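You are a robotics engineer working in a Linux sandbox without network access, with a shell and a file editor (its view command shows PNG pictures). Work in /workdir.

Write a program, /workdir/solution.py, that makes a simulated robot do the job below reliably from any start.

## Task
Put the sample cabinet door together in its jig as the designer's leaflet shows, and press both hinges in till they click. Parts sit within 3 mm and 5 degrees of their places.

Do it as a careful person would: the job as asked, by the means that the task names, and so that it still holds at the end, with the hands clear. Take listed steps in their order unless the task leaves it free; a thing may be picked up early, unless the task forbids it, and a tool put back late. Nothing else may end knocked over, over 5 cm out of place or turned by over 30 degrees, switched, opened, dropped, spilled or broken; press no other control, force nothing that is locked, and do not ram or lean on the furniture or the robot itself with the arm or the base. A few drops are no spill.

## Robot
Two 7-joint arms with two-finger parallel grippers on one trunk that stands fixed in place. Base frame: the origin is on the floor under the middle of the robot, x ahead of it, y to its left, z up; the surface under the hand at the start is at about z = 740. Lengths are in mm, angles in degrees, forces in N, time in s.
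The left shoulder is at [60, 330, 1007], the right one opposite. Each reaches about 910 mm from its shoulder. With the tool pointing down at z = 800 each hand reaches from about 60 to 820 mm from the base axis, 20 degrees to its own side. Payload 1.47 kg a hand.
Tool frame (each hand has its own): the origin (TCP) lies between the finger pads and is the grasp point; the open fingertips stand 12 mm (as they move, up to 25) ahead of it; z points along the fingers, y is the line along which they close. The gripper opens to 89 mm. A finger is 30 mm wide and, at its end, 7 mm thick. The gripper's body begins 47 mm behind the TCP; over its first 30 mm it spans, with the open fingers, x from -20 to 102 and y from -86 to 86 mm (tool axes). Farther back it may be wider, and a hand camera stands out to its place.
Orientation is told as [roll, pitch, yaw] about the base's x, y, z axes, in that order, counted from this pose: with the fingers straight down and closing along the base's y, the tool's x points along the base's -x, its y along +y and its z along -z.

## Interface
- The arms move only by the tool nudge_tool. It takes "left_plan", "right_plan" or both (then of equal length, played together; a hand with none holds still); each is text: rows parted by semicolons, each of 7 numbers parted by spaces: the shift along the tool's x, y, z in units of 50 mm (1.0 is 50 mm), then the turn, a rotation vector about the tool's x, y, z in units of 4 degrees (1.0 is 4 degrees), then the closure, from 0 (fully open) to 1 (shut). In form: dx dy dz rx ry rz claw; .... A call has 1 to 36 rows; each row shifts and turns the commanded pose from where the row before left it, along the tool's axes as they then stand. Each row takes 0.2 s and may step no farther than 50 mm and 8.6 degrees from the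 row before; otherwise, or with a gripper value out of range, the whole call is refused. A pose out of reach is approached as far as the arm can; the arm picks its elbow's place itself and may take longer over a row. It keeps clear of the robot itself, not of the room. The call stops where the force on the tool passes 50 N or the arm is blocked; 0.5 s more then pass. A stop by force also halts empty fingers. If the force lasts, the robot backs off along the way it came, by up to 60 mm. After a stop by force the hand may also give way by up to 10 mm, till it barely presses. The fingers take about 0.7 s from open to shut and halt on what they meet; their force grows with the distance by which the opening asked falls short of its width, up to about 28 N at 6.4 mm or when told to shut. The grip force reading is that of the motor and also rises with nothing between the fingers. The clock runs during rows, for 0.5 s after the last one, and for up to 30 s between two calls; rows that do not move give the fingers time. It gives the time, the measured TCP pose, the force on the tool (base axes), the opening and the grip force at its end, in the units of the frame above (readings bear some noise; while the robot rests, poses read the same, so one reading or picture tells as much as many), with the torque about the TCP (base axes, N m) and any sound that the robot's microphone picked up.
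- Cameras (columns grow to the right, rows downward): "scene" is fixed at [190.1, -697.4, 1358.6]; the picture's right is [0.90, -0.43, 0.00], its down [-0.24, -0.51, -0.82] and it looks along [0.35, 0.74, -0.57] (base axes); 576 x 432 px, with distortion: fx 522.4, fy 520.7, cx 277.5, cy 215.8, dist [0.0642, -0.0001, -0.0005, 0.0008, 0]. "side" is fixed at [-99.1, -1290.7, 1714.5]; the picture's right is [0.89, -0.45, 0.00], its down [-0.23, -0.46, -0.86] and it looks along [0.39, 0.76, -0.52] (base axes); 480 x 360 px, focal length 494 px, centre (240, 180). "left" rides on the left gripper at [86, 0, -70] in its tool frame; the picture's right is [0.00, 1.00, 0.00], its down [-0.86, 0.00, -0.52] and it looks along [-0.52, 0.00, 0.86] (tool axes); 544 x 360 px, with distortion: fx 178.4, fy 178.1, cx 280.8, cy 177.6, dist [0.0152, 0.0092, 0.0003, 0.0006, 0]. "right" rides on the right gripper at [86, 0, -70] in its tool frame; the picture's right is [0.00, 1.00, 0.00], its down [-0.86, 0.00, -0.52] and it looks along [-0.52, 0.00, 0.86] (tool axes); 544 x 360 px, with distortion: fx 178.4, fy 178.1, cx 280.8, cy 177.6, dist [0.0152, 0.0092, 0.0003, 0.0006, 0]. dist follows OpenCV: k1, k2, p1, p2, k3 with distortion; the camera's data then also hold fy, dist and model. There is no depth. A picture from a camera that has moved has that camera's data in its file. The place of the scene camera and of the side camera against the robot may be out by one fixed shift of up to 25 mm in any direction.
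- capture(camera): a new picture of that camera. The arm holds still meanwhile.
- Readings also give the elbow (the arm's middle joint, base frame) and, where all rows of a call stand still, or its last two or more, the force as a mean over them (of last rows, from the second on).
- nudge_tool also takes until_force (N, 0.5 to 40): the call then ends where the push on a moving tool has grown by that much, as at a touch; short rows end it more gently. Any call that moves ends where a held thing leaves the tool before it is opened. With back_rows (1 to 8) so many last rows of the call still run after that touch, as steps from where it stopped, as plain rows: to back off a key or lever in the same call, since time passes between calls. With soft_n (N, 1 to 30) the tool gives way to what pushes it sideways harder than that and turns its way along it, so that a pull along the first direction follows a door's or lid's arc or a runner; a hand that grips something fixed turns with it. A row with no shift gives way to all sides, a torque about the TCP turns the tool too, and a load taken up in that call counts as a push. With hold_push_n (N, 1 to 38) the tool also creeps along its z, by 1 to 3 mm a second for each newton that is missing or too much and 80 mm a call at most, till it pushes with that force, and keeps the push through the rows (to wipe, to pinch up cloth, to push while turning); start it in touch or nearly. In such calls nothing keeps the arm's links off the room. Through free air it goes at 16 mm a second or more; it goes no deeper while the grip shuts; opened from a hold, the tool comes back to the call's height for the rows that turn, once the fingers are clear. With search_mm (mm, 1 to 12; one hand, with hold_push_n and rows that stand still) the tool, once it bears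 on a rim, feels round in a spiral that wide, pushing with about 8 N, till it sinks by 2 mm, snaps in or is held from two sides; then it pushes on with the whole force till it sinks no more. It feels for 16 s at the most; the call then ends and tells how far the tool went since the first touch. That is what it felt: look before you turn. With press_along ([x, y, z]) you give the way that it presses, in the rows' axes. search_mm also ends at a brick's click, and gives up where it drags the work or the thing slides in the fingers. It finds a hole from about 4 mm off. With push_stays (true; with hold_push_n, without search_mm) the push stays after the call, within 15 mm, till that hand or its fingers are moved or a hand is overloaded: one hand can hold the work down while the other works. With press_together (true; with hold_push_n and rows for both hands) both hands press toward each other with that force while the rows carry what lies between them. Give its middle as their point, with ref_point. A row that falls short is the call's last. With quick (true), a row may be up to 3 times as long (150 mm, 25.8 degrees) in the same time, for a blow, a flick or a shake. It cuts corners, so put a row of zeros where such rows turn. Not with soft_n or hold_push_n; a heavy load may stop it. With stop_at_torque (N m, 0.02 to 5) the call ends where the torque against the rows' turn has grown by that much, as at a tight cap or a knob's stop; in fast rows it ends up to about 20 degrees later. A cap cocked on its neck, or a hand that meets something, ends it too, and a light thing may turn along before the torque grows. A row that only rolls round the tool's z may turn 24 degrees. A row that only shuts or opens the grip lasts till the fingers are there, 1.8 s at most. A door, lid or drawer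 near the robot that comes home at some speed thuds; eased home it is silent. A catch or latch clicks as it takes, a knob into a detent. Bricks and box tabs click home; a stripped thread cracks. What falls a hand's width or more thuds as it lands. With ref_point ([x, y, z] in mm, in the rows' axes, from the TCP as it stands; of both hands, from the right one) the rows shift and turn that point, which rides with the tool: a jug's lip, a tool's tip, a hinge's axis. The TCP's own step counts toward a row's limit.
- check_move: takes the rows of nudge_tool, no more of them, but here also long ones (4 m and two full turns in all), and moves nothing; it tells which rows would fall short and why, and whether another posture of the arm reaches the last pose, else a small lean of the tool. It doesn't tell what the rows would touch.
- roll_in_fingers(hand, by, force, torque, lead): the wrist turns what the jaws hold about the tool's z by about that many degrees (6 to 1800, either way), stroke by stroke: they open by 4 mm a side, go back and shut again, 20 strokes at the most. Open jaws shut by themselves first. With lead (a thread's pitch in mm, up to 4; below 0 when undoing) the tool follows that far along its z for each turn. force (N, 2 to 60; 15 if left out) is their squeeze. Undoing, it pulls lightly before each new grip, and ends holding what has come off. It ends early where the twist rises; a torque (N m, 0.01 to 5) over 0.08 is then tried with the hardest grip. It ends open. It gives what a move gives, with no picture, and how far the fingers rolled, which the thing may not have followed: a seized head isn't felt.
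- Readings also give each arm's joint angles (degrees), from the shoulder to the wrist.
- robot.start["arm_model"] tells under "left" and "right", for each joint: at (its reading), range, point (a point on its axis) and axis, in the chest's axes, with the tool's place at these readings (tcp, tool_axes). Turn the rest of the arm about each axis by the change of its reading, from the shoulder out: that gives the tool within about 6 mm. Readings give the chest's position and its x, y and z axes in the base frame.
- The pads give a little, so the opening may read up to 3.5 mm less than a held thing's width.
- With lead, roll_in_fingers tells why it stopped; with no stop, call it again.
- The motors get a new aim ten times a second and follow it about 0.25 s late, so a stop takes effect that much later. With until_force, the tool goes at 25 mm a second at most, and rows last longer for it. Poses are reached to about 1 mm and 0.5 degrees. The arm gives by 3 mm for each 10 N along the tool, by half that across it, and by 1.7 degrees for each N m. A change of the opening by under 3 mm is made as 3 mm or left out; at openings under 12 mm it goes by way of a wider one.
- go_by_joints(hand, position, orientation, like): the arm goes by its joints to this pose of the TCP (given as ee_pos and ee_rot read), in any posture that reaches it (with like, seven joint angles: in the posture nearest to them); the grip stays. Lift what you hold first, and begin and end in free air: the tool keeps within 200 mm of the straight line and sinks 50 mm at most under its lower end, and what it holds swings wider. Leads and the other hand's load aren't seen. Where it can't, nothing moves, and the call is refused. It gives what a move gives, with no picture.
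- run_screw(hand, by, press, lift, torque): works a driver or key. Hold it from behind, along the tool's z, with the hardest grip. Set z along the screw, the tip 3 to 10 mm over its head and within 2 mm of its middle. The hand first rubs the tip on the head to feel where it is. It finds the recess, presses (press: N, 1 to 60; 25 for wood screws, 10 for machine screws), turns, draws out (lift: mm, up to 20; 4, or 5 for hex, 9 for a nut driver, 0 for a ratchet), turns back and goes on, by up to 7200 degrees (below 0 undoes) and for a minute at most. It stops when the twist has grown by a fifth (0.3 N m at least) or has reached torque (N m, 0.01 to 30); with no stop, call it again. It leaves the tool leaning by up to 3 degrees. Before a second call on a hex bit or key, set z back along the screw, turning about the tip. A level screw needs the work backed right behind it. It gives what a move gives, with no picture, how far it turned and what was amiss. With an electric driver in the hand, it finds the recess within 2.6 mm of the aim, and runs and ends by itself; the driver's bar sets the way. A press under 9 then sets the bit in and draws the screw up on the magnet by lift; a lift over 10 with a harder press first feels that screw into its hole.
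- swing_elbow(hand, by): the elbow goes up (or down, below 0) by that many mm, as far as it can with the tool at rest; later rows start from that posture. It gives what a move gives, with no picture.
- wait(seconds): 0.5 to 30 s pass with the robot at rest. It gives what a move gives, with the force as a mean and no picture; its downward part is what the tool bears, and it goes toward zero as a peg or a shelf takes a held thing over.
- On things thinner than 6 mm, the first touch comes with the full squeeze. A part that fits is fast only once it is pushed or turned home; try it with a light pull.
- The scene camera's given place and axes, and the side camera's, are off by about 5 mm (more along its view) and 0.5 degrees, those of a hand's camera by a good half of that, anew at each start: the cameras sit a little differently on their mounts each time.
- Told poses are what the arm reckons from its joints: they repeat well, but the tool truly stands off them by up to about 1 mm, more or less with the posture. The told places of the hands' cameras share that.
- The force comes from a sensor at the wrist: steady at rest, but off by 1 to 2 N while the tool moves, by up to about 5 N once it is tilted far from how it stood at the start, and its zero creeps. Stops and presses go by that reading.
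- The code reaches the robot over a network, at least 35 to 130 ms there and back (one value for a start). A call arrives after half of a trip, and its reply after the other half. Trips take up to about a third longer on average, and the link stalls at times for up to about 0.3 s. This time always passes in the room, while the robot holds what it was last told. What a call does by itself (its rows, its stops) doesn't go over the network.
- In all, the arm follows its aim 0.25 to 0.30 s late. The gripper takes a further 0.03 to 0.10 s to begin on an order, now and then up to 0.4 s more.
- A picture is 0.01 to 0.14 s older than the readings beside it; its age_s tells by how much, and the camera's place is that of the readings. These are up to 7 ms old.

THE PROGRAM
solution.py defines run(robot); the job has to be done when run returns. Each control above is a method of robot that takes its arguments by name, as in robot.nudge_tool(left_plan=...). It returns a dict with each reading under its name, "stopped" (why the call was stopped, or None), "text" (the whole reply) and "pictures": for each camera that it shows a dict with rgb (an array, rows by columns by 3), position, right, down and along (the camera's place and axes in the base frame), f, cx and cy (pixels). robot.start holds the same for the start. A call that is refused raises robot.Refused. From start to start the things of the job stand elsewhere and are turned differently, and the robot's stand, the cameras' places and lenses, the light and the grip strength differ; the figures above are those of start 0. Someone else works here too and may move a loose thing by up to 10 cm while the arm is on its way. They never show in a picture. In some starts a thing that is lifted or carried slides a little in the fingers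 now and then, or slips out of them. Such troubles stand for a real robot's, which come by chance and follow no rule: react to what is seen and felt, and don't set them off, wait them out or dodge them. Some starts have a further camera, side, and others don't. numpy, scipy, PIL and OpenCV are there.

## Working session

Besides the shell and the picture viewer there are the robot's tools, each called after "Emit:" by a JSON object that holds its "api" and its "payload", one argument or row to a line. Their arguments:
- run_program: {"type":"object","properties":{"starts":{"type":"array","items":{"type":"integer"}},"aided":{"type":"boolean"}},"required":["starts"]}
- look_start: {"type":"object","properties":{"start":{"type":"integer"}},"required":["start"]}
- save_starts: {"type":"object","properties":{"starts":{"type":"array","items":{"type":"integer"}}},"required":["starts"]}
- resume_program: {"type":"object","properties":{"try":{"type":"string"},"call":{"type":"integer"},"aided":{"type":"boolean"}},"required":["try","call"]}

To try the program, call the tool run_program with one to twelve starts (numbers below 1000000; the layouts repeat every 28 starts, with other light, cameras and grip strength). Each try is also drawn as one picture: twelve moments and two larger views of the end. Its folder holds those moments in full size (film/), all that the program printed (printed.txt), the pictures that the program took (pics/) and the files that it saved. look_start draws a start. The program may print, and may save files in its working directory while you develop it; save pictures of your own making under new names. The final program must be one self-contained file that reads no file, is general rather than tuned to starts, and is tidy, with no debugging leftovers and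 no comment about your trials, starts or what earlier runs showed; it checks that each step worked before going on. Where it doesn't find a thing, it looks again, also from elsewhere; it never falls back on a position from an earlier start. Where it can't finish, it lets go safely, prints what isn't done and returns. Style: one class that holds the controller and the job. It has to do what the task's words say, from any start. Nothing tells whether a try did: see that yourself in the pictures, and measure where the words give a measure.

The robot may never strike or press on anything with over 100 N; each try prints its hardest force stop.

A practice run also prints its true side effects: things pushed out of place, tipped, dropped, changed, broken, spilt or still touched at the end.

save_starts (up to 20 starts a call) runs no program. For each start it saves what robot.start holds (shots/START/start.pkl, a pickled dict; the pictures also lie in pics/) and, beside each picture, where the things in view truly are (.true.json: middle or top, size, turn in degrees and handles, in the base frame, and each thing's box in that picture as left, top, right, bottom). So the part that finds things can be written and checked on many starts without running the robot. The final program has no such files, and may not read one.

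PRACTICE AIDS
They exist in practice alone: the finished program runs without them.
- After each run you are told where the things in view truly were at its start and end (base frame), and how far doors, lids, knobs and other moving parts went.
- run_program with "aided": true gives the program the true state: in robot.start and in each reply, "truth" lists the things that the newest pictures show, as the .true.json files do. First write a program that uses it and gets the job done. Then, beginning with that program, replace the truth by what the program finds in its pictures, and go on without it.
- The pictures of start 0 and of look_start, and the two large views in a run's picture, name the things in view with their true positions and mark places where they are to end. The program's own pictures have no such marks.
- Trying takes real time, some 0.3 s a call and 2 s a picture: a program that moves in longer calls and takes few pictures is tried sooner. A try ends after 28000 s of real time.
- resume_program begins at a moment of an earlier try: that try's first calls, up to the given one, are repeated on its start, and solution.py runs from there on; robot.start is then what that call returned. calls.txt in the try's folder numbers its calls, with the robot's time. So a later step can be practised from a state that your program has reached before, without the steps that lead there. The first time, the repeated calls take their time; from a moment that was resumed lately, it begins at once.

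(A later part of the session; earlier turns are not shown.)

```bash
cd /workdir && cat src/a_const.py src/n_plan.py src/o_handle.py src/p_job.py
```

```text
"""Assembles the sample cabinet door in its jig and presses both hinges in.

Lengths are in mm. A pose is a 4x4 matrix. A box is a pose whose axes are scaled to its half
sizes, so a pose times a stack of boxes moves them. The jig's frame has its origin on the board
under the middle of the knob stile, x away from the robot and y toward the knob.
"""
import copy
import itertools
from types import SimpleNamespace

import cv2
import numpy as np
from scipy.sparse.csgraph import dijkstra
from scipy.spatial.transform import Rotation

HANDS = ("left", "right")
X, Y, Z = np.eye(3)
TOOL_DOWN = np.diag([-1.0, 1.0, -1.0])

    # ---- planning

    def reach_costs(self, hand, tools, ways):
        """What it costs the arm to stand at each tool pose and to go the ways from it."""
        arm, obstacles = self.arms[hand], self.obstacles()
        keys = np.c_[tools[:, :3, 3] / 25, tools[:, :3, 1:3].reshape(-1, 6) * 10].round()
        _, chosen, spread = np.unique(keys + 0.0, axis=0, return_index=True, return_inverse=True)
        joints, costs = self.postures(hand, tools[chosen], obstacles)
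        for way in ways:
            live = np.flatnonzero(np.isfinite(costs))
            if len(live):
                moved, arrived = solve_joints(arm, way(tools[chosen[live]]), joints[live], 20)
                costs[live] = np.where(arrived, np.maximum(costs[live], self.posture_costs(
                    hand, moved, obstacles)), np.inf)
        return costs[spread.ravel()], joints[spread.ravel()]

    def pick_options(self, hand, part, frame, grips, skews):
        """The tool poses, opening and costs of the grips on the part, for each skew of the hand.

        A skewed hand is yawed or leans outward; as it closes, the part turns to suit it. It meets
        the part while its fingertips are still drawn back, and so may ride over a flat one.
        """
        obstacles, frames, options = self.obstacles(without=part), [frame], []
        if part.shape is HINGE:
            level = levelled(frame, 2)
            level = min(level, level @ turn(Z, 90), key=lambda spun: abs(spun[2, 1]))
            spins = range(0, 180, 30) if abs(frame[2, 2]) > 0.7 else (0, 15, -15)
            spins = range(0, 360, 15) if grips.width == HINGE_LENGTH else spins
            frames = [level @ turn(Z, spin) for spin in spins]
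        for start, (yaw, lean) in itertools.product(frames, skews):
            tools, pivots = start @ grips.tools, apply(start, grips.centres)
            half_height = np.abs((start @ part.shape.solids[0])[2, :3]).sum()
            pivots[:, 2] = start[2, 3] - half_height
            outward = unit(np.cross(pivots - self.shoulder(hand), Z))
            turns = Rotation.from_rotvec(yaw * Z + lean * outward, degrees=True).as_matrix()
            tools[:, :3, 3] = pivots + np.einsum("nij,nj->ni", turns, tools[:, :3, 3] - pivots)
            tools[:, :3, :3] = turns @ tools[:, :3, :3]
            opening = min(FULL_OPENING, grips.width / np.cos(np.radians(yaw)) + FINGER_PLAY
                          + 40 * np.tan(np.radians(abs(yaw) + lean)))
            late = (fingertip(grips.width) - fingertip(opening - FINGER_PLAY)) / (0.6 * half_height)
            costs = (yaw / 15) ** 2 + (lean / 3) ** 2 + (tools[:, 2, 1] / 0.5) ** 2 + late ** 4
            costs[tools[:, 2, 2] > 0.2] = np.inf
            for failed in self.failed_grasps:
                costs += 3 * np.exp(-(((tools - failed)[:, :3] / (0.3, 0.3, 0.3, 20)) ** 2).sum((1, 2)))
            live = np.flatnonzero(np.isfinite(costs))
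            costs[live] += room_costs(tools[live], opening, -APPROACH * tools[live, :3, 2], obstacles)
            live = np.flatnonzero(np.isfinite(costs))
            costs[live] += room_costs(tools[live], grips.width, LIFT * Z, obstacles) / 2
            live = np.flatnonzero(np.isfinite(costs))
            lifted = (tools[live] @ inverse(grips.tools[live]))[:, None] @ shrunk(part.shape.solids, 3)
            costs[live] += np.where(box_gaps(lifted, LIFT * Z, obstacles, 1.0).min(1) > 0, 0, 10)
            options.append(SimpleNamespace(tools=tools, costs=costs, opening=opening))
        return options

    def place_options(self, part, goals, grips, wanted):
        """For each goal, the tool poses that bring the part there in the wanted grips, and costs."""
        obstacles, options = self.obstacles(without=part), []
        loose = np.concatenate([NO_BOXES] + [other.pose @ other.shape.solids for other in self.loose(part)])
        for goal in goals:
            tools = goal.frame @ grips.tools
            free = box_gaps(goal.home @ part.shape.solids, (goal.depth + goal.short) * Z, loose).min() > 0
            costs = np.where(wanted & free & (tools[:, 2, 2] < 0.3), goal.cost, np.inf)
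            for opening in (grips.width + FINGER_PLAY, grips.width):
                live = np.flatnonzero(np.isfinite(costs))
                costs[live] = np.maximum(costs[live], goal.cost + room_costs(
                    tools[live], opening, (goal.depth + HOVER) * Z, obstacles))
            if goal.seat is not None:
                sight = unit(apply(tools, CAMERA_MOUNT[:3, 3]) + (goal.depth + 5) * Z
                             - apply(self.jig, goal.seat.mouth))
                costs += ((0.6 - sight[:, 2]).clip(0) / 0.15) ** 2
            options.append(SimpleNamespace(tools=tools, costs=costs, goal=goal))
        return options

    def add_reach(self, hand, options, wanted, ways, before=None):
        """Each wanted grip's best option once the arm's reach is counted: cost, index, posture."""
        costs = np.where(wanted, [option.costs for option in options], np.inf)
        joints, live = np.zeros(costs.shape + (7,)), np.isfinite(costs)
        if live.any():
            tools = np.array([option.tools for option in options])[live]
            extra, joints[live] = self.reach_costs(hand, tools, ways)
            costs[live] += extra
        if before is not None:
            costs += np.abs(joints - before).max(-1) / 200
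        best, each = costs.argmin(0), np.arange(costs.shape[1])
        return costs[best, each], best, joints[best, each]

    def plans(self, hand, part, frame, goals, skews):
        """The best way, for each kind of grip, to take the part from the frame to one of the goals."""
        rise = max(goal.depth for goal in goals) + HOVER
        for grips in GRIPS[part.shape.name]:
            picks = self.pick_options(hand, part, frame, grips, skews)
            wanted = np.isfinite([pick.costs for pick in picks]).any(0)
            places = self.place_options(part, goals, grips, wanted)
            wanted &= np.isfinite([place.costs for place in places]).any(0)
            pick_costs, pick, pick_joints = self.add_reach(hand, picks, wanted, (
                lambda tools: tools @ shift(z=-APPROACH), lambda tools: shift(z=LIFT) @ tools))
            place_costs, place, place_joints = self.add_reach(hand, places, np.isfinite(pick_costs), (
                lambda tools: shift(z=rise) @ tools,), pick_joints)
            costs = grips.costs + pick_costs + place_costs
            best = costs.argmin()
            if np.isfinite(costs[best]):
                yield SimpleNamespace(
                    hand=hand, part=part, cost=costs[best], width=grips.width,
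                    grip=inverse(grips.tools[best]), opening=picks[pick[best]].opening,
                    grasp=picks[pick[best]].tools[best], pick_joints=pick_joints[best],
                    goal=places[place[best]].goal, place_joints=place_joints[best],
                    detail=(grips.costs[best], pick_costs[best], place_costs[best]))

    def hands_for(self, point):
        return sorted(HANDS, key=lambda hand: np.linalg.norm(point - self.shoulder(hand)))

    def direct_plan(self, part, goals):
        """The cheapest way to a goal in one grip; harder ways are tried only while it is dear."""
        found = []
        for skews, hand in itertools.product(SKEWS if goals else (), self.hands_for(part.pose[:3, 3])):
            found += self.plans(hand, part, part.pose, goals, skews)
            if found and cheapest(found).cost < min(goal.cost for goal in goals) + 6:
                break
        return cheapest(found)

    def cramping(self, part):
        """What stands on the board beside this part, with the room that hands need by the door."""
        return np.concatenate([self.fixtures(), self.leaflet, self.part_solids(without=part),
                               [self.jig @ box(50, 215, (0, DOOR_TOP))]])

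    def open_ways(self, part):
        """Level shifts that the part is free to make, those that lead to most room first."""
        solids, middle = part.pose @ part.shape.solids, part.pose[:3, 3]
        ways = np.array([apply(turn(Z, heading), length * X)
                         for heading in range(0, 360, 15) for length in (30, 55, 80)])
        ways, obstacles = ways[on_table(self.jig, middle + 2 * ways)], self.obstacles(without=part)
        starts = np.array([pose(4 * unit(way) + Z) for way in ways]).reshape(-1, 1, 4, 4)
        free = sum(box_gaps(starts @ shrunk(solids, play), ways[:, None], obstacles, 1.0).min(1) > 0
                   for play in (3, 7))
        ways, free = ways[free > 0], free[free > 0]
        points = box_skin(solids[:1], 25) + ways[:, None]
        room = box_distance(points, self.cramping(part), 40.0).mean(1) if len(ways) else 0
        reach = np.linalg.norm((middle + ways - self.shoulder(self.hands_for(middle)[0]))[:, :2], axis=1)
        merit = 30 * free + room - ((reach - 500) / 50) ** 2 + 10 * over_board(self.jig, points).mean(1)
        return ways[np.argsort(self.random.uniform(0, 4, len(ways)) - merit)]

    def resting_places(self, hand, part):
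        """For each heading, a free and handy place where the part could lie on the board."""
        shape, shoulder = part.shape, self.shoulder(hand)
        flat = np.eye(4) if shape is STILE else turn(Y, 90)
        extent = np.abs((flat @ shape.solids)[:, :3]).sum(2).max(0)
        spots = np.array([shift(x, y, extent[2]) for x in range(-160, 181, 15) for y in range(-380, 381, 15)])
        obstacles = self.cramping(part)
        for yaw in range(0, 360, 30):
            frames = self.jig @ spots @ turn(Z, yaw)
            corners = apply(frames, list(itertools.product(*zip(extent * 0.7, extent * -0.7))))
            room = box_gaps(frames @ box(*extent), LIFT * Z, obstacles, 45.0)
            reach = np.linalg.norm(frames[:, :2, 3] - shoulder[:2], axis=1)
            costs = ((45 - room) / 15) ** 2 + ((reach - 500) / 100) ** 2
            costs[(room < 10) | ~over_board(self.jig, corners).all(1)] = np.inf
            if np.isfinite(costs.min()):
                yield frames[costs.argmin()] @ flat

    def staging_plan(self, part, goals, then):
        """A move to a place from which the part gets to a goal, as things will then stand."""
        for hand in self.hands_for(part.pose[:3, 3]):
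            stops = []
            for frame in self.resting_places(hand, part):
                onward = cheapest(then.plans(hand, part, frame, goals, SKEWS[0]))
                if onward is not None and onward.cost < DEAR - 1:
                    stops += [make_goal(frame @ same, cost=onward.cost + 3) for same in part.shape.symmetries]
            plan = self.direct_plan(part, stops)
            if plan is not None:
                return plan
        return None

    def plan(self, part, goals):
        """The next move of the part: to a goal, or else to a place from which it can get there."""
        direct = self.direct_plan(part, goals)
        if not goals or (direct is not None and direct.cost < DEAR):
            return direct
        return cheapest([direct, self.staging_plan(part, goals, self)])

    def clearing_plan(self, part, goals):
        """A move that takes away a loose part that lies near this one or near its goals."""
        frames = [part.pose] + [goal.home for goal in goals]
        cramped = np.concatenate([frame @ part.shape.solids for frame in frames])
        gaps = [(box_gaps(cramped, LIFT * Z, other.pose @ other.shape.solids, 40.0).min(), other)
                for other in self.loose(part)]
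        for gap, other in sorted(gaps, key=lambda pair: pair[0]):
            if gap < 30:
                places = self.resting_places(self.hands_for(other.pose[:3, 3])[0], other)
                plan = self.direct_plan(other, [make_goal(frame @ same) for frame in places
                                                for same in other.shape.symmetries])
                if plan is not None:
                    return plan
        return None

    def foreseen(self, part):
        """The seat that the part would get last, and a copy of the assembler as things then stand."""
        last = [seat for seat in SEATS if seat.kind == self.reading_of(part)[0]
                and (seat.shape is not RAIL or any(seat is empty for empty in self.empty_seats()))][-1]
        then = copy.copy(self)
        then.parts = [other for other in self.loose()
                      if other is part or LAST_STEP[other.shape.name] > last.step]
        then.parts += [SimpleNamespace(shape=seat.shape, pose=self.jig @ seat.frame, seat=seat, hand=None)
                       for seat in SEATS if seat.step <= last.step and seat is not last]
        return last, then

    # ---- keeping track of the parts

    def screens(self, without=None):
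        return np.concatenate([self.jig @ ROOM[:2], shift(x=10) @ self.leaflet, self.fixtures(),
                               self.part_solids(without)])

    def loose(self, without=None):
        return [part for part in self.parts if not (part.seat or part.hand or part is without)]

    def look_from(self, points, direction, hands=None, in_the_way=NO_BOXES, nearest=140):
        """A close picture that shows the points from about that direction, or None."""
        middle, screens = np.mean(points, 0), np.concatenate([self.screens(), in_the_way])
        sights = unit(unit(direction) + 0.45 * self.random.uniform(-1, 1, (24, 3)))
        eyes = middle + sights * nearest * self.random.uniform(1, 1.65, (24, 1))
        eyes = [eye for eye in eyes if eye[2] > middle[2] + 30
                and hidden(eye, points, screens, -0.5).mean() < 0.35]
        lens, gripper = CAMERA_MOUNT[:3, 3], gripper_boxes(FULL_OPENING)[:-2]
        for hand in hands or self.hands_for(middle) if eyes else ():
            outward = unit(np.cross(middle - self.shoulder(hand), Z))
            turns = [turn(outward, lean) @ turn(Z, yaw) @ pose(rotation=TOOL_DOWN) @ pose(-lens)
                     for lean in (0, 20, 40) for yaw in range(0, 360, 30)]
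            tools = np.array([pose(eye) @ lean for eye in eyes for lean in turns])
            local = apply(inverse(tools), points).reshape(-1, 3)
            flat = apply(inverse(CAMERA_MOUNT), local)
            shown = (np.abs(flat[:, :2]) < flat[:, 2:] * (1.2, 0.85)).all(1) & ~hidden(lens, local, gripper, 2)
            tools = tools[shown.reshape(len(tools), -1).all(1)]
            room = box_gaps(tools[:, None] @ gripper_sweep(FULL_OPENING, 0), 0, self.obstacles(), 16.0)
            tools = tools[room.min(1) > 15]
            if len(tools) and self.make_ready(hand, FULL_OPENING):
                offsets = apply(tools, lens) - middle
                if self.reach_any(hand, tools, np.linalg.norm(offsets, axis=1) / 30
                                  + 5 * np.linalg.norm(unit(offsets) - unit(direction), axis=1)) is not None:
                    return self.snap(hand)
        return None

    def refit(self, part, views, slack, reaches=(4, 3, 2, 2)):
        """The part's pose as the views show it, and how well they bear it out."""
        views, screens = views_for(part.shape, views), self.screens(without=part)
        frame = fit_pose(views, part.shape, part.pose, screens, slack, reaches)
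        score = support(views, part.shape, frame, screens, 1.5)[0]
        return lying_flat(frame, self.jig) if part.shape is HINGE else frame, score

    def fit_grip(self, part, views, slides, slack):
        """The held part's likeliest pose from each of the slides in the fingers, and its support."""
        shape, screens, tool = part.shape, self.screens(), self.tool(part.hand)
        raw = views[-1]
        views, closing = views_for(shape, views), np.abs(part.grip[1, :3])
        slack = (0.4 + np.multiply(slack[0], 1 - closing), 0.3 + slack[1] * closing)
        fits = [fit_pose(views, shape, tool @ shift(x, 0, z) @ turn(Y, angle) @ part.grip, screens, slack,
                         (8, 5, 3, 2)) for x, z, angle in slides]
        scores = [support(views, shape, fit, screens)[0] + 0.05 * (not any(slide))
                  for fit, slide in zip(fits, slides)]
        frame = fits[np.argmax(scores)]
        self.note("grip%d" % len(views), max(scores), twist_between(tool @ part.grip, frame) * (1, 1, 1, 57, 57, 57), self.truth(part, frame), view=raw, part=part, frame=frame)
        return frame, max(scores)

    def check_grip(self, part, view, doubtful=False):
        """Measures how the part sits in the fingers; tells if the pictures show it there.

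        The hand's own camera sees a slat edge on and can only tell where it ends. If the part
        seems to have slid, the other hand's camera looks at it from the side.
        """
        shape, believed = part.shape, self.held_pose(part)
        edge_on = shape is SLAT and abs(part.grip[1, 0]) > 0.7
        if edge_on:
            paint = top_colour(view, shape, believed)
            painted = SimpleNamespace(**{**vars(view), "paint": paint if paint.any() else None})
            frame, score = self.fit_grip(part, [painted], SLIDES[:1], ((0, 4, 0), 0))
        else:
            frame, score = self.fit_grip(part, [view], SLIDES[:7], (5, 6))
        corners = box_edges(shape.solids[0]).reshape(-1, 3)

        def moved():
            return np.linalg.norm(apply(frame, corners) - apply(believed, corners), axis=1).max()

        if doubtful or score < 0.3 or moved() > 3.5:
            beside = self.look_at_load(part)
            if beside is not None:
                frame, score = self.fit_grip(part, [view, beside], SLIDES, (6, 8))
            doubtful = moved() > 2
        if not doubtful and (edge_on or shape is HINGE):
            frame = believed
        if score < 0.3:
            return False
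        part.pose, part.grip = frame, inverse(view.tool) @ frame
        self.study(part, [view])
        view.gripper = np.concatenate([view.gripper, frame @ shape.solids])
        return True

    def look_at_load(self, part):
        """A picture of the held part from the side, taken by the other hand, or None."""
        tool, watcher = self.tool(part.hand), other_hand(part.hand)
        gripper = tool @ gripper_boxes(self.opening(part.hand))
        body = self.held_pose(part) @ part.shape.solids[0]
        points = apply(body, list(itertools.product((-1, 1), repeat=3)))
        toward = unit((self.shoulder(watcher) - tool[:3, 3]) * (1, 1, 0))
        side = tool[:3, 1] * np.sign(tool[:3, 1] @ toward)
        view = self.look_from(points, side + 0.5 * toward + 0.6 * Z, [watcher], gripper, 180)
        if view is not None:
            view.gripper = np.concatenate([view.gripper, gripper])
        self.park(watcher)
        return view

    def sight(self, seat, views):
        """The jig's pose that lays the seat's mouth on the pictures; None if it is not there."""
        built = [inverse(self.jig) @ part.pose @ part.shape.screens for part in self.parts if part.seat]
        loose = [part.pose @ part.shape.solids for part in self.loose()]
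        guide = SimpleNamespace(outline=seat.guide.outline, screens=np.concatenate([JIG.solids, *built]))
        screens = np.concatenate([NO_BOXES, *loose])
        jig = fit_pose(views, guide, self.jig, screens, ((1.5, 1.5, 0.5), (0.05, 0.05, 0.2)), (4, 3, 2, 2))
        score, count = support(views, guide, jig, screens)
        self.note("sight", score, count, apply(jig, seat.mouth) - apply(self.jig, seat.mouth), np.degrees(twist_between(self.jig, jig)[5]), view=views[-1], shapes=[(guide, jig)])
        if count < 12:
            return self.jig
        return jig if score > 0.35 else None

    def shows(self, part, views):
        return self.refit(part, views, (1, 0.7), (3, 2))[1] > 0.4

    def look_in_seat(self, seat, views):
        """The pose of a part that sits in the seat or is on its way in, or None."""
        shape, screens = seat.shape, self.screens()
        views = views_for(shape, nearest_views(views, apply(self.jig, seat.mouth), 6))
        frames = [shift(z=height) @ self.jig @ seat.frame for height in np.arange(0, seat.depth + 2, 3)]
        frame = max(frames, key=lambda guess: support(views, shape, guess, screens, 2.0)[0])
        frame = fit_pose(views, shape, frame, screens, (2, 2), (3, 2, 2))
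        self.note("in seat", seat.name, likelihood(views, shape, frame, screens))
        return frame if likelihood(views, shape, frame, screens) > SURE else None

    def take_stock(self, views):
        """Finds all the parts in the views; what was learnt of those that have not moved is kept."""
        known, self.views = [part for part in self.parts if not part.refuted], views
        gone = [part.seat.step for part in known if part.seat and part.shape.name in (RAIL.name, STILE.name)
                and not self.shows(part, views)]
        self.parts = [part for part in known if part.seat and part.seat.step < min(gone, default=99)]
        for seat in self.open_seats() if known else ():
            self.add_part(seat.shape, self.look_in_seat(seat, views), known)
        for shape in (STILE, SLAT, RAIL, HINGE):
            expected = [part.pose for part in known if part.shape is shape]
            for frame in find_parts(views, shape, self.missing(shape), self.jig, self.screens(),
                                    expected or self.jig @ RACK_PLACES[:6 * (shape is SLAT)]):
                self.add_part(shape, frame, known)
        for part in self.loose():
            if part.shape is SLAT or not part.signs.any():
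                self.study(part, views)
        self.note("stock", [(part.shape.name, part.pose[:3, 3].round(), part.signs) for part in self.parts if not part.seat])

    def add_part(self, shape, frame, known):
        if frame is not None:
            signs = [part.signs for part in known if part.shape is shape
                     and np.all(np.less(apart(part.pose, frame), (5, 10)))]
            self.parts.append(SimpleNamespace(
                shape=shape, pose=lying_flat(frame, self.jig) if shape is HINGE else frame,
                views=nearest_views(self.views, frame[:3, 3], 3), signs=sum(signs[:1], np.zeros(2)),
                hand=None, grip=None, width=None, seat=None, pressed=False, handy=False, refuted=False))

    def missing(self, shape):
        return sum(seat.shape is shape for seat in SEATS) - sum(part.shape is shape for part in self.parts)

    def empty_seats(self):
        filled = {part.seat.name for part in self.parts if part.seat}
        return [seat for seat in SEATS if seat.name not in filled]

    def open_seats(self):
        """The empty seats of the first step that is not finished."""
        empty = self.empty_seats()
        return [seat for seat in empty if seat.step == empty[0].step]

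    def study(self, part, views):
        """Adds up what the views tell of the part's colour, its grooves or its screw."""
        screens = self.screens(without=part)
        if part.shape is SLAT:
            part.signs += paint_shares(views, SLAT, part.pose, screens)
        elif part.shape is HINGE:
            part.signs += sum(screw_signs(view, part.pose, screens) for view in views)
        elif part.shape is RAIL:
            for view in views:
                trust = np.clip((support([view], RAIL, part.pose, screens)[0] - 0.45) / 0.25, 0, 1)
                part.signs += trust * groove_signs(view, part.pose, screens)

    def reading_of(self, part):
        """The part's kind, the turn that sets its frame the right way round, and how sure that is."""
        if part.shape is SLAT:
            return PAINTS[SLAT.name][part.signs.argmax()], np.eye(4), np.inf
        if part.shape is STILE:
            return "stile", np.eye(4), np.inf
        if part.shape is HINGE:
            return "hinge", turn(Y, 180 * (part.signs[0] > part.signs[1])), 0.6 * np.ptp(part.signs)
        wanted = [seat.kind for seat in self.empty_seats() if seat.shape is RAIL]
        signs = [part.signs] + [other.signs.clip(-2, 2) for other in self.loose(part) if other.shape is RAIL]
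        signs += [np.zeros(2)] * (len(wanted) - len(signs))
        grooves = np.array([(1, 1), (-1, 1), (1, -1)]) / 2
        scores = np.full(3, -np.inf)
        for kinds in itertools.product(range(3), repeat=len(signs)):
            if kinds.count(0) == wanted.count("middle"):
                scores[kinds[0]] = max(scores[kinds[0]], (grooves[list(kinds)] * signs).sum())
        best = scores.argmax()
        return "end" if best else "middle", turn(Z, 180 * (best == 2)), np.ptp(np.sort(scores)[1:])

    def examine(self, part, both=False):
        """Looks at a rail's sides or a hinge's ends till it is clear which is which, or both are seen."""
        for index in np.tile(np.argsort(np.abs(part.signs)), 2):
            if (abs(part.signs[index]) / 2 if both else self.reading_of(part)[2]) > CERTAIN:
                continue
            side = 2 * index - 1
            if part.shape is RAIL:
                points, normal = [(x, side * 23, z) for x in (-5, 5) for z in (-30, 0, 30)], side * Y
            else:
                points, normal = [(x, y, side * 17) for x in (-3, 3) for y in (-3, 3)], side * Z
            view = self.look_from(apply(part.pose, points), part.pose[:3, :3] @ normal + 0.8 * Z)
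            if view is not None:
                frame, score = self.refit(part, part.views + [view], (1.5, 2))
                if score > LIKELY:
                    part.pose, part.views = frame, part.views + [view]
                    self.study(part, [view])
                self.note("examine", side, score, part.signs, view=view, part=part, frame=frame)
```

```bash
cd /workdir && cat src/q_hands.py src/r_job.py
```

```text
    # ---- handling

    def holding(self, hand, width, askew=2.5):
        return width - 5 < self.opening(hand) < width + askew

    def held_pose(self, part):
        return self.tool(part.hand) @ part.grip

    def go_near(self, hand, target, joints):
        """Travels to the target in the posture that is nearest to these joints."""
        joints, arrived = solve_joints(self.arms[hand], target[None], joints[None])
        return arrived[0] and self.travel(hand, joints[0])

    def carry(self, part, frame, step=10.0, **options):
        """Moves the held part straight to this pose; tells if the call stopped."""
        return self.slide(part.hand, frame @ inverse(part.grip), step, **options)

    def pick(self, plan):
        """Takes hold of the part and lifts it; tells if that worked."""
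        hand, part, grasp, views = plan.hand, plan.part, plan.grasp, []
        if not (self.make_ready(hand, plan.opening)
                and self.go_near(hand, grasp @ shift(z=-APPROACH), plan.pick_joints)):
            return False
        for back in (APPROACH / 2, 0):
            views.append(self.snap(hand))
            frame, score = self.refit(part, views, (2, 2.5))
            yaw = np.degrees(part.pose[:3, :3] @ twist_between(part.pose, frame)[3:])[2]
            self.note("pick", back, score, frame[:3, 3] - part.pose[:3, 3], yaw, view=views[-1], part=part, frame=frame)
            grasp = pose(frame[:3, 3]) @ turn(Z, yaw) @ pose(-part.pose[:3, 3]) @ plan.grasp
            part.refuted = score < 0.45 or self.refit(part, views[-1:], (2, 2.5))[1] < 0.3
            if part.refuted:
                return False
            if self.slide(hand, grasp @ shift(z=-back), 4, until_force=6):
                if apart(self.tool(hand), grasp)[0] > 3:
                    return False
                self.slide(hand, self.tool(hand) @ shift(z=-2.5), 2)
        self.set_opening(hand, 0)
        if not self.holding(hand, plan.width, 6):
            self.set_opening(hand, plan.opening)
            return False
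        part.hand, part.grip, part.width, self.held[hand] = hand, plan.grip, plan.width, part
        plan.grasp = self.aim(hand)
        caught = self.slide(hand, shift(z=LIFT) @ plan.grasp, 5, until_force=12)
        return not caught and self.holding(hand, plan.width)

    def line_up(self, plan):
        """Brings the part over its goal and gives the goal as the camera sees it there, or None."""
        hand, part, goal = plan.hand, plan.part, plan.goal
        jig, views, over = self.jig, [], shift(z=goal.depth + HOVER) @ goal.frame
        if not self.go_near(hand, over @ inverse(part.grip), plan.place_joints):
            return None
        for height in (HOVER / 3, 4):
            views.append(self.snap(hand))
            if not self.check_grip(part, views[-1]):
                return None
            if goal.seat is not None:
                jig, plan.goal = self.sight(goal.seat, views), self.clear_goal(part, goal)
                if jig is None or plan.goal is None:
                    plan.goal = goal
                    return None
            frame = jig @ inverse(self.jig) @ plan.goal.frame
            if self.carry(part, shift(z=plan.goal.depth + height) @ frame, 4, until_force=6):
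                return None
        return frame

    def clear_goal(self, part, goal):
        """The goal, or the lowest above it, that the gripper has room for as it now holds the part."""
        seat, gripper = goal.seat, inverse(part.grip) @ gripper_boxes(part.width)
        for short in np.arange(goal.short, seat.depth - seat.lead - 4):
            raised = make_goal(goal.home, goal.cost, seat, short)
            if box_gaps(raised.frame @ gripper, (raised.depth + 4) * Z, self.obstacles()).min() > 0.5:
                return raised
        return None

    def feel_down(self, plan, frame):
        """Lowers the part by feel and gives the height by which it stays short of the frame.

        The hand gives way to side forces; where the part lands on a ledge, it tries beside that.
        """
        hand, part, goal = plan.hand, plan.part, plan.goal
        mouth = goal.depth - (0 if goal.seat is None else goal.seat.lead)
        firm = 3.0 if part.shape is SLAT else 7.0
        rest, dodges = self.force(hand), DODGES[part.shape.name] if goal.seat else []
        give, dodge, height, left, stalls, tried = np.zeros(3), np.eye(4), mouth - 2, np.inf, 0, 0
        for _ in range(90):
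            stopped = self.carry(part, pose(give + height * Z) @ frame @ dodge, 2, until_force=firm + 7)
            if not self.holding(hand, plan.width):
                return np.inf
            push, left = self.force(hand) - rest, (self.held_pose(part) - frame)[2, 3]
            self.note("feel", height, left, push, give[:2], stopped)
            if left < (3 if push[2] > 2.5 or stopped else 0.5 if goal.short else -3):
                break
            side = push * (1, 1, 0) * (np.abs(push) > 0.7)
            give = (give + (0.35 * side).clip(-0.8, 0.8)).clip(-4, 4)
            if push[2] < firm and not stopped:
                height = max(height - 25, 8) if 10.5 < height < mouth - 6 else height - 2.3
                stalls = 0
            elif side.any() and stalls < 2:
                stalls += 1
            elif tried < (len(dodges) if left > mouth - 6 else min(2, len(dodges))):
                self.slide(hand, shift(z=2.5) @ self.tool(hand), 2)
                if left > mouth - 6:
                    self.check_grip(part, self.snap(hand), left > mouth + 2 or tried == len(dodges) - 3)
                    give = np.zeros(3)
                (x, y, yaw), tried = dodges[tried], tried + 1
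                height, dodge = (self.held_pose(part) - frame)[2, 3], shift(x, y) @ turn(Z, yaw)
                self.carry(part, pose(give + height * Z) @ frame @ dodge, 1, until_force=firm + 7)
                height, stalls = left - 2, 0
            else:
                break
        return left

    def let_go(self, part):
        hand, part.pose = part.hand, self.held_pose(part)
        self.set_opening(hand, max(self.opening(hand), part.width) + FINGER_PLAY)
        part.hand = self.held[hand] = None
        self.withdraw(hand)

    def set_down(self, part):
        """Lowers a part that is still in the fingers till it touches something, and lets go."""
        if self.opening(part.hand) > 2:
            self.slide(part.hand, shift(z=-400) @ self.aim(part.hand), 12, until_force=3)
        self.let_go(part)

    def put_back(self, plan):
        """Returns a part that is still in the fingers to where it was taken from, and lets go."""
        hand, part = plan.hand, plan.part
        if self.opening(hand) > 2 and self.go_near(hand, shift(z=LIFT) @ plan.grasp, plan.pick_joints):
            self.slide(hand, shift(z=-5) @ plan.grasp, 2, until_force=3)
            self.let_go(part)
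        else:
            self.set_down(part)

    def poise(self, part, tools, costs, hover, way=0.0):
        """Brings shut fingers to the hover from one of the poses, with room to go the way from it.

        Gives the hand and that pose, or None twice.
        """
        obstacles = self.obstacles(without=part)
        for sweep in (hover, way):
            costs = costs + room_costs(tools, 0, sweep, obstacles)
            tools, costs = tools[np.isfinite(costs)], costs[np.isfinite(costs)]
        for hand in self.hands_for(part.pose[:3, 3]):
            near = np.flatnonzero(within_reach(self.arms[hand], tools))
            best = near[np.argsort(costs[near])[:200]]
            if len(best):
                totals = costs[best] + self.reach_costs(hand, tools[best], (
                    lambda low: pose(hover) @ low, lambda low: pose(way) @ low))[0]
                if np.isfinite(totals).any() and self.make_ready(hand, 0):
                    index = self.reach_any(hand, pose(hover) @ tools[best], totals)
                    if index is not None:
                        return hand, tools[best[index]]
        return None, None

    def bear_down(self, hand, tool, height, force):
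        """Lowers the hand from that height over the pose till it pushes so hard or hears a click."""
        self.slide(hand, shift(z=height) @ tool, 4, until_force=3)
        rest, heard = self.force(hand), len(self.clicks)
        for _ in range(60):
            push, left = (self.force(hand) - rest)[2], (self.tool(hand) - tool)[2, 3]
            self.note("press", left, self.force(hand) - rest)
            if (push > force or left < -6 or len(self.clicks) > heard
                    or self.slide(hand, shift(z=-3) @ self.aim(hand), 1.5)):
                break

    def press(self, part, goal):
        """Pushes the part home with the shut fingers; gives how far above its place it stays."""
        above = (part.pose - goal.home)[2, 3]
        top = np.r_[part.pose[:2, 3], np.abs((goal.home @ part.shape.solids)[:, 2]).sum(1).max()]
        hand, tool = self.poise(part, *tip_poses([top], (0, 5, 10)), (above + LIFT) * Z)
        if hand is None:
            return np.inf
        self.bear_down(hand, tool, above + 6, PUSHES[part.shape.name])
        left = (self.tool(hand) - tool)[2, 3]
        self.slide(hand, shift(z=above + LIFT) @ tool, 5)
        return left

    def push_along(self, part, way):
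        """Pushes the part that way from behind; tells if the fingers had room for it."""
        line = part.pose[:3, 3] - np.outer(range(0, 240, 2), unit(way))
        gaps = box_distance(line[:, None] + np.outer(range(0, 61, 10), Z), part.pose @ part.shape.solids, 20)
        points = [line[np.argmax(gaps.min(1) > 18)] + aside * np.cross(Z, unit(way)) + up * Z
                  for aside in (0, -8, 8) for up in (-2, 1, 4)]
        stroke = way + 8 * unit(way)
        hand, tool = self.poise(part, *tip_poses(points, (0, 15, 30)), LIFT * Z, stroke)
        if hand is None:
            return False
        self.note("shove push", part.shape.name, way, hand)
        if not self.slide(hand, tool, 4, until_force=3):
            self.slide(hand, pose(stroke) @ tool, 4, until_force=6)
        self.slide(hand, pose(LIFT * Z - 4 * unit(way)) @ self.tool(hand), 5)
        return True

    def drag_along(self, part, way):
        """Bears on the part's top and draws or tips it that way; tells if the fingers had room.

        Steeply leaning fingers have to touch with their lowest corner, or the part slips from under them.
        """
        body, eye = part.pose @ part.shape.solids[:1], part.pose[:3, 3] + 1000 * Z
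        length = body[0, :3, box_parts(body)[2].argmax()]
        sights = unit(part.pose[:3, 3] + np.outer((0, -0.3, 0.3, -0.6, 0.6), length) - eye)
        tops = eye + sights * (first_hits(eye, sights, body)[0][:, None] - 2)
        tools, costs = tip_poses(tops, (0, 15, 30, 45))
        touches = np.array(list(itertools.product((-11, -8, 0, 8, 11), (-5, 0, 5))))
        slopes = tools[:, 2, :2] @ touches.T
        hang = slopes - slopes.min(1, keepdims=True)
        firm = (hang < 1) | (tools[:, 2, 2:3] < -0.95)
        hand, tool = self.poise(part, (tools[:, None] @ [shift(-x, -y) for x, y in touches])[firm],
                                (costs[:, None] + hang + ((touches / 7.5) ** 4).sum(1))[firm],
                                LIFT * Z + 25 * unit(way), way)
        if hand is None:
            return False
        self.note("shove drag", part.shape.name, way, hand)
        self.bear_down(hand, tool, 14, 3)
        self.slide(hand, pose(way) @ self.aim(hand), 3, until_force=8)
        self.slide(hand, shift(z=LIFT) @ self.tool(hand), 5)
        return True

    def shove(self, part):
        """Moves a part that no grip suits into the open, by the means not tried last if it can."""
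        ways = self.open_ways(part)
        for means in sorted((self.push_along, self.drag_along), key=lambda means: means == self.last_means):
            for way in ways[:30]:
                if means(part, way):
                    part.pose, self.last_means = pose(way) @ part.pose, means
                    return True
        return False

    # ---- the job

    def goals_for(self, part, seats):
        """Every way round in which the part could be let go in one of the seats."""
        kind, right_way, _ = self.reading_of(part)
        turns = [np.eye(4), turn(Z, 180)] if kind == "middle" else [np.eye(4)]
        shorts = SHORTS.get(part.shape.name, ((0, 0),))
        return [make_goal(self.jig @ seat.frame @ about @ same @ right_way, cost, seat, short)
                for seat in seats if seat.kind == kind
                for about in turns for same in part.shape.symmetries for short, cost in shorts
                if short < seat.depth - seat.lead - 6]

    def started_in(self, part, goals):
        """The goal whose seat the part already stands in, the right way round, or None."""
        for goal in goals:
            offset, angle = part.pose[:3, 3] - goal.home[:3, 3], apart(goal.home, part.pose)[1]
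            if (np.hypot(*offset[:2]) < 5 and -4 < offset[2] < goal.seat.depth - goal.seat.lead
                    and angle < (25 if part.shape is HINGE else 8)):
                return goal
        return None

    def move(self, plan):
        """Carries out the plan; tells if the part was let go at its goal."""
        part, reading, left = plan.part, self.reading_of(plan.part)[:2], np.inf
        if self.pick(plan):
            frame = self.line_up(plan)
            kind, right_way, _ = self.reading_of(part)
            if frame is not None and kind == reading[0] and np.allclose(right_way, reading[1]):
                left = self.feel_down(plan, frame)
        self.note("left", left)
        goal = plan.goal
        if left > (goal.depth - goal.seat.lead - 3 if goal.seat else 8):
            self.failed_grasps.append(plan.grasp)
            if part.hand:
                self.put_back(plan)
            return False
        self.let_go(part)
        part.pressed, view = False, self.snap(plan.hand)
        if goal.seat is None:
            part.views = [view]
            part.pose, score = self.refit(part, [view], (2, 3))
            self.note("staged", score, view=view, part=part, frame=part.pose)
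            return score > 0.4
        if left < 3 and not goal.short:
            part.pose, part.views = frame, [view]
            self.note("seated", self.refit(part, [view], (1, 0.7), (3, 2))[1], view=view, part=part, frame=part.pose)
            if not self.shows(part, [view]):
                return False
            self.book(part, goal)
        return True

    def book(self, part, goal):
        """Counts the part as seated, unless it is a rail whose grooves prove wrong there."""
        if part.shape is RAIL:
            part.signs = part.signs.clip(-0.5, 0.5)
            self.study(part, part.views)
            self.examine(part, both=True)
            self.note("grooves", part.signs)
        if self.started_in(part, self.goals_for(part, [goal.seat])):
            part.pose, part.seat = goal.home, goal.seat

    def push_home(self, part, goal):
        left = self.press(part, goal)
        self.note("pressed", left)
        part.pressed = True
        clicked = any(np.linalg.norm(click - goal.home[:3, 3]) < 70 for click in self.clicks)
        if not (clicked and abs(left) < 6 if part.shape is HINGE else abs(left) < 2.5):
            return False
        part.pose, part.views = goal.home, []
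        self.book(part, goal)
        return True

    def early_plan(self, seats):
        """A move of a part that is within reach now but would hardly be so later, or None."""
        for part in self.loose():
            if part.handy:
                continue
            seat, then = self.foreseen(part)
            later = then.direct_plan(part, self.goals_for(part, [seat]))
            if later is None or later.cost > DEAR:
                self.examine(part)
                seat, then = self.foreseen(part)
                later = then.plan(part, self.goals_for(part, [seat]))
                now = (self.plan(part, self.goals_for(part, seats))
                       or self.staging_plan(part, self.goals_for(part, [seat]), then))
                self.note("early", part.shape.name, later and later.cost, now and now.cost)
                if now is not None and (later is None or now.cost < later.cost - 3):
                    return now
            part.handy = later is not None
        return None

    def next_plan(self, seats):
        """The easiest move toward filling the seats, or else one that makes room for that."""
        parts = [part for part in self.loose() if self.goals_for(part, seats)]
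        plans = [self.direct_plan(part, self.goals_for(part, seats)) for part in parts]
        for index in np.argsort([plan.cost if plan else np.inf for plan in plans]):
            self.examine(parts[index])
            plan = self.plan(parts[index], self.goals_for(parts[index], seats))
            if plan is not None:
                return plan
        return cheapest(self.clearing_plan(part, self.goals_for(part, seats)) for part in parts)

    def advance(self, seats):
        """One move toward filling the seats; tells if it went as planned."""
        for part in self.loose():
            goal = self.started_in(part, self.goals_for(part, seats))
            if goal and not part.pressed:
                return self.push_home(part, goal)
        plan = self.early_plan(seats) or self.next_plan(seats)
        self.note("plan", *([plan.hand, plan.part.shape.name, plan.goal.seat and plan.goal.seat.name, plan.cost, np.array(plan.detail), plan.goal.short, plan.width, inverse(plan.grip)[:3, 2:].T.ravel(), plan.part.signs] if plan else []))
        if plan is None:
            stuck = [part for part in self.loose() if self.goals_for(part, seats)]
        else:
            failures = sum(apart(failed, plan.grasp)[0] < 40 for failed in self.failed_grasps)
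            stuck = [plan.part] if plan.cost + 6 * failures > 3 * DEAR else []
        if any(self.shove(part) for part in stuck):
            self.failed_grasps = []
            return False
        return plan is not None and self.move(plan)

    def look_again(self):
        """Looks the whole board over, and then the table round it if a part is still missing."""
        top = max([STILE_HEIGHT] + [seat.mouth[2] + seat.lead for seat in self.open_seats()])
        unseen = np.array([box(30, 215, (0, top + 55)), UNSEEN[1]])
        views = self.survey(SURVEY, unseen) or self.survey(SURVEY, NO_BOXES)
        if not views:
            return
        fits = [fit_pose(views, JIG, guess, NO_BOXES, ((10, 10, 0.5), (0.05, 0.05, 2)))
                for guess in (self.jig, find_board(views))]
        scores = [support(views, JIG, fit, NO_BOXES)[0] for fit in fits]
        jig = fits[int(scores[1] > scores[0] + 0.1)]
        for part in self.parts:
            part.pose = jig @ inverse(self.jig) @ part.pose
        self.note("jig moved", twist_between(self.jig, jig), np.array(scores))
        self.jig = jig
        self.take_stock(views)
        if len(self.parts) < len(SEATS):
            self.take_stock(views + self.survey(SEARCH, unseen))

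    def attempt(self, step, *arguments):
        """Runs a step; where the robot refuses a call, the step has failed."""
        try:
            return step(*arguments)
        except self.robot.Refused:
            self.empty_hands()
            return False

    def empty_hands(self):
        for part in filter(None, list(self.held.values())):
            self.set_down(part)

    def build(self):
        """Fills the seats in the leaflet's order, for as long as there is hope."""
        setbacks = 0
        for _ in range(MOST_MOVES):
            seats = self.open_seats()
            if not seats or setbacks == MOST_SETBACKS:
                break
            self.mark()
            if not self.attempt(self.advance, seats):
                setbacks += 1
                self.note("SETBACK", say=True)
                self.attempt(self.look_again)
            elif len(self.parts) < len(SEATS) and any(new.step > seats[0].step for new in self.open_seats()):
                self.attempt(self.look_again)

    def stand_back(self):
        self.empty_hands()
        if self.working is not None:
            self.park(self.working)

    def run(self):
        try:
            self.take_stock(self.find_jig())
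            self.build()
        except Exception as error:
            self.note("ERROR", __import__("traceback").format_exc(), say=True)
            print(f"Stopped early: {error!r}")
        self.attempt(self.stand_back)
        undone = [seat.name for seat in self.empty_seats()]
        print("Not in place: " + ", ".join(undone) if undone else "The door is assembled.")


def run(robot):
    DoorAssembler(robot).run()
```

```bash
cd /workdir && cat src/e_shapes.py; cat sb.sh rs.sh seg.sh tr.sh dev/drop.py; ./seg.sh runs/044_start81 684 696 | cut -c1-260
```

```text
# -------------------------------------------------------------------------------------- the kit

def make_shape(solids, edges, spacing, **details):
    """A thing's boxes, the main one first, and the points on its edges that pictures show."""
    samples = edge_samples(np.concatenate(edges), spacing)
    return SimpleNamespace(**{"solids": np.array(solids), "screens": np.array(solids),
                              "outline": lambda eye: samples, **details})


def ring(radius, corners=16):
    angles = np.linspace(0, 2 * np.pi, corners + 1)
    points = radius / np.cos(np.pi / corners) * np.c_[np.cos(angles), np.sin(angles), 0 * angles]
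    return np.stack([points[:-1], points[1:]], 1)


NO_BOXES = np.zeros((0, 4, 4))
TABLE_HEIGHT, BOARD_THICKNESS, STILE_HEIGHT = 740.0, 9.0, 45.0
BOARD = box((-170, 190), 390, (-BOARD_THICKNESS, 0))
JIG_BLOCKS = np.array(
    [shift(x, y) @ box(14.5, 20, (0, 24)) for x in (-25.5, 25.5) for y in (-120, 80)]
    + [shift(0, y) @ box(30, 5.5, (0, 16)) for y in (-206.5, 206.5)]
    + [shift(x, -272) @ box(16, 25, (0, 20)) for x in (-105, -5, 95)]
    + [shift(x, -352) @ box(14, 14, (0, 8)) for x in (-80, 0)])
RACK_PLACES = np.array([shift(x, 310, 20) for x in range(-130, 141, 54)])
RACKS = np.array([place @ box((4.4 * side, 13 * side), 40, (-20, -8))
                  for place in RACK_PLACES for side in (-1, 1)])
KNOB = box((-41, -11), (135, 165), (7, 37))
KNOB_STILE = box(11, 200, (0, STILE_HEIGHT))
JIG = make_shape([KNOB_STILE, KNOB, *JIG_BLOCKS], [
    box_edges(solid, True) for solid in (KNOB_STILE, BOARD, *JIG_BLOCKS)], 6)
ROOM = np.array([
    BOARD, box((-247, 450), 500, (-700, -BOARD_THICKNESS)), box(1500, (505, 700), 1500),
    box((455, 700), 1500, 1500), box((-135, 700), (-1200, -508), (-700, 170)),
    box((-40, 700), (-1200, -570), (170, 300))])
TRUNK = np.array([box((-200, 175), 460, (600, 742)), box((-120, -10), 50, (742, 1800))])
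LEAFLET_SHEET = turn(Y, 31) @ box((0, 4), 210, (0, 310))
LEAFLET = make_shape([LEAFLET_SHEET, box((100, 190), 210, (0, 160))], [
    apply(LEAFLET_SHEET, [(-1, -1, 1), (-1, -1, -1), (-1, -1, -1), (-1, 1, -1), (-1, 1, -1),
                          (-1, 1, 1)]).reshape(-1, 2, 3)], 8, screens=NO_BOXES)

# A part's own frame is the jig's frame moved to the part's middle, as the part sits in the door.
RAIL_PITCH, RAIL_LENGTH, TENON_LENGTH, GROOVE_DEPTH = 177.5, 107.0, 18.0, 8.0
RAIL_BODY = box(11, 22.5, RAIL_LENGTH / 2)
TENONS = np.array([shift(z=end * 62.5) @ box(4, 13.5, TENON_LENGTH / 2) for end in (-1, 1)])
TENON_EDGES = np.array(
    [((x, y, end * 55), (x, y, end * 69)) for x in (-4, 4) for y in (-13.5, 13.5) for end in (-1, 1)]
    + [((x, -11, end * 71.5), (x, 11, end * 71.5)) for x in (-1.5, 1.5) for end in (-1, 1)])
RAIL = make_shape([RAIL_BODY, *TENONS], [box_edges(RAIL_BODY), TENON_EDGES], 5, name="rail",
                  symmetries=[np.eye(4), turn(Y, 180)],
                  screens=np.array([RAIL_BODY, *(TENONS @ box(1, 1, 0.72))]))
SLAT_BODY = box(4, 73, 20)
SLAT = make_shape([SLAT_BODY], [box_edges(SLAT_BODY)], 4, name="slat",
                  symmetries=[np.eye(4)] + [turn(axis, 180) for axis in (X, Y, Z)])
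SLAT_ENDS = make_shape([SLAT_BODY], [[edge for edge in box_edges(SLAT_BODY) if edge[0, 1] == edge[1, 1]]], 3)
STILE_BODY = box(11, 200, STILE_HEIGHT / 2)
HOLE_PLACES = np.array([(0, y, STILE_HEIGHT / 2) for y in (-130, 130)])
HOLE_EDGES = np.concatenate([ring(7.0) + place for place in HOLE_PLACES])
HOLES = make_shape([STILE_BODY], [HOLE_EDGES], 3)
STILE = make_shape([STILE_BODY], [box_edges(STILE_BODY), HOLE_EDGES], 6, name="hinge stile",
                   symmetries=[np.eye(4), turn(Z, 180)])
HINGE_RADIUS, HINGE_LENGTH = 7.0, 32.0


def hinge_outline(eye):
    """The rim of the barrel as seen from the eye: its two sides and the arcs at its ends."""
    facing = np.arctan2(eye[1], eye[0])
    side = np.arccos(HINGE_RADIUS / max(np.hypot(*eye[:2]), HINGE_RADIUS))
    points, tangents = [], []
    for angle in (facing - side, facing + side):
        for z in np.arange(-13, 14, 2.0):
            points.append((HINGE_RADIUS * np.cos(angle), HINGE_RADIUS * np.sin(angle), z))
            tangents.append(Z)
    for z in (-15.0, 15.0):
        away = np.pi * (np.sign(z) * eye[2] > 15)
        for angle in facing + away + np.linspace(-1, 1, 7):
            points.append((HINGE_RADIUS * np.cos(angle), HINGE_RADIUS * np.sin(angle), z))
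            tangents.append((-np.sin(angle), np.cos(angle), 0))
    return np.array(points), np.array(tangents)


HINGE = SimpleNamespace(name="hinge", screens=NO_BOXES, outline=hinge_outline,
                        symmetries=[turn(Z, spin) for spin in range(0, 360, 30)],
                        solids=box(HINGE_RADIUS, HINGE_RADIUS, HINGE_LENGTH / 2)[None])
#!/bin/bash
# usage: sb.sh runprefix : one line per setback with its last notes
for d in /workdir/runs/$1*; do echo "== ${d##*/}"; W=400 ./tr.sh ${d##*/} | python3 -c "
import sys,re
L=[l.strip() for l in sys.stdin]; plan=''
for i,l in enumerate(L):
    w=l.split()
    if len(w)>1 and w[1]=='plan': plan=' '.join(w[2:]).split('[')[0]
    if 'SETBACK' in l:
        prev=[x for x in L[max(0,i-4):i] if 'checkpoint' not in x and ' left inf' not in x and not re.match(r'\d+ (plan|early)',x)][-${2:-2}:]
        print(w[0],plan,'|',' | '.join(re.sub(r'; the commanded.*|stopped in row \d+ \(\w+ hand\)|^#?\d+ (t\S+)?','',x)[:${3:-75}] for x in prev))
    elif re.search('FALSE|ERROR|shove|refused',l) or ('stocked' in l and 'stocked 12' not in l): print('   ',l[:120])
    elif 'grooves' in l and min(abs(float(x)) for x in re.findall(r'-?[\d.]+',l)[1:])<1.5: print('   ',l)
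"; done
#!/bin/bash
# usage: rs.sh rundirprefix call : build a solution that resumes from a checkpoint
d=$(ls -d /workdir/runs/$1*)
cat > /workdir/dev/resume.py <<F
def run(robot):
    A,_=restore(robot,'$d/ck$(printf %03d $2).pkl')
    $3
    A.build(); A.park(A.working); print([s.name for s in A.open_seats()])
F
/workdir/build.sh dev/log.py dev/resume.py
#!/bin/bash
awk -v a=$2 -v b=$3 '/^#/{n=substr($1,2)+0} n>=a && n<=b' /workdir/runs/$1/trace.txt | grep -v "capture\|checkpoint" | sed 's/ M\[[^]]*\]//; s/; the commanded.*//; s/  */ /g; s/ t[0-9]*\/[0-9]*//; s/stopped in row [0-9]* ([a-z]* hand): the force on the tool changed.*/STOP/; s/{.until_force.: \([0-9.]*\)}/u\1/' | cut -c1-${4:-150}
#!/bin/bash
# usage: tr.sh rundir [fromcall] [tocall] : notes only, with call numbers
awk -v a=${2:-0} -v b=${3:-99999} '/^#/{n=substr($1,2)+0; if($0~/stopped|sound|heard/ && $0!~/changed by as much/ && n>=a && n<=b) print substr($0,1,12) substr($0,index($0," o")); next} n>=a && n<=b {print n, $0}' /workdir/runs/$1*/trace.txt | sed 's/   > //; s/  */ /g; s/\[ /[/g; s/array//g' | cut -c1-${W:-170}

# dev: lets parts fall on the way, to exercise the recovery
import random as _r
DROP_P=0.3; DROP_MAX=3
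_pick,_swing,_lineup=DoorAssembler.pick,DoorAssembler.swing,DoorAssembler.line_up
def _drop(self,hand):
    self.dropin=None; self.drops=getattr(self,'drops',0)+1; part=self.held[hand]
    self.note('INJECT drop',part.shape.name,apply(inverse(self.jig),self.held_pose(part)[:3,3]).round(),say=True)
    self.set_opening(hand,min(88,part.width+14)); self.nudge(hand,np.zeros((3,6))); self.set_opening(hand,0)
def _lu(self,plan):
    rr=_r.Random(int(self.robot.n*7+abs(self.jig[0,3])*1000)); self.dropin=None
    if rr.random()<DROP_P and getattr(self,'drops',0)<DROP_MAX:
        if rr.random()<0.1: _drop(self,plan.hand); return None
        self.dropin=rr.uniform(0.55,0.99)*np.abs(plan.place_joints-self.joints(plan.hand)).max()
    out=_lineup(self,plan); self.dropin=None
    return out
def _sw(self,hand,goal,splits=3):
    if self.held[hand] and getattr(self,'dropin',None) is not None and splits==3:
        q=self.joints(hand); d=np.abs(goal-q).max()
        if d>self.dropin:
            _swing(self,hand,q+(goal-q)*self.dropin/d,2); _drop(self,hand); return False
        self.dropin-=d
    return _swing(self,hand,goal,splits)
DoorAssembler.line_up=_lu; DoorAssembler.swing=_swawk: fatal: cannot open file `/workdir/runs/runs/044_start81/trace.txt' for reading: No such file or directory
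```

```bash
cd /workdir && ./seg.sh 044_start81 680 696 260; grep -h "refused go_by" runs/0[234]*/trace.txt | sed 's/[0-9.-]\+/N/g' | sort | uniq -c | sort -rn | head; ls runs/044_start81 | grep -v "^n[0-9]\|^im\|^ck" | head -30; sed -n 688,694p runs/044_start81/calls.txt | cut -c1-400
```

```text
 > staged 0.71
 > plan right hinge the right hinge 3.32 [1.99 0.07 1.25] 5 14.00 [ -1. -0. -0. 21.06 -0. -13.33] [ 0.92 -1. ]
#681 nudge right p[485.2, -64.8, 812.8] F[-0.3, 0.1, 0.0] o26.5
#682 go_by right p[488.6, -50.1, 857.1] F[-0.2, 0.1, -0.1] o26.5 [ 36 16 -4 116 2 48 -28] dq 3
 > pick 40.00 0.83 [-4.21 1.14 0. ] -0.20
#684 nudge right u6 p[484.9, -48.9, 817.0] F[-0.1, 0.2, 0.3] o26.5
 > pick 0 0.93 [-4.6 0.24 0. ] -0.51
#686 nudge right u6 p[484.1, -49.9, 777.5] F[-0.2, 0.3, 0.6] o26.5
#687 nudge right p[484.1, -49.9, 777.5] F[-0.1, 0.5, 0.5] o13.6
#688 nudge right u12 p[484.0, -49.8, 837.9] F[-0.2, 0.3, -0.4] o13.6
#689 go_by right p[488.0, -7.7, 872.5] F[-0.1, 0.0, 0.0] o13.6 [ 48 9 -11 132 10 17 -25] dq 2
#690 go_by right p[486.0, -15.4, 923.0] F[-0.3, -0.2, -0.2] o13.6 [ 63 1 -22 146 23 -10 -26] dq 4
#691 go_by right p[536.2, -245.9, 973.5] F[-0.2, 0.2, -0.1] o13.6 [ 76 3 -46 157 43 -49 -20] dq 0
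#692 go_by right p[594.0, -170.3, 1008.1] F[-0.7, -13.5, 3.7] o13.9 [100 96 -93 149 -6 -48 99] dq 88
 > grip1 0.70 [-0.93 -0.07 -1.2 -0. -0.35 -0. ] T[-1. -0. -0.] tilt 1/1
 > sight 0.13 86 [0.03 0.02 0. ] -0.00
 > left inf
#694 go_by right p[549.7, -108.9, 1072.5] F[-1.0, -6.2, 1.6] o13.9 [ 94 83 -105 147 -20 -76 87] dq 7
#695 go_by right p[614.5, -298.1, 972.4] F[-0.6, 0.0, 0.1] o13.6 [ 86 61 -92 147 -22 -42 66] dq 5
#696 go_by right p[561.5, -411.5, 854.4] F[-0.8, 0.4, 0.1] o13.6 [ 76 44 -81 146 -30 -10 54] dq 1
     35 N refused go_by_joints it found no way there; nothing moved
calls.txt
film
film.png
pics
printed.txt
solution.py
st031.pkl
st098.pkl
st1030.pkl
st1069.pkl
st1110.pkl
st1162.pkl
st1204.pkl
st1242.pkl
st1284.pkl
st1322.pkl
st1363.pkl
st1404.pkl
st1446.pkl
st1484.pkl
st1526.pkl
st155.pkl
st1585.pkl
st1629.pkl
st1684.pkl
st1718.pkl
st1761.pkl
st1799.pkl
st1847.pkl
st1886.pkl
688 1260.1 s nudge_tool
689 1262.8 s go_by_joints
690 1264.4 s go_by_joints
691 1266.1 s go_by_joints
692 1269.3 s go_by_joints
693 1269.4 s capture
694 1272.9 s go_by_joints
```

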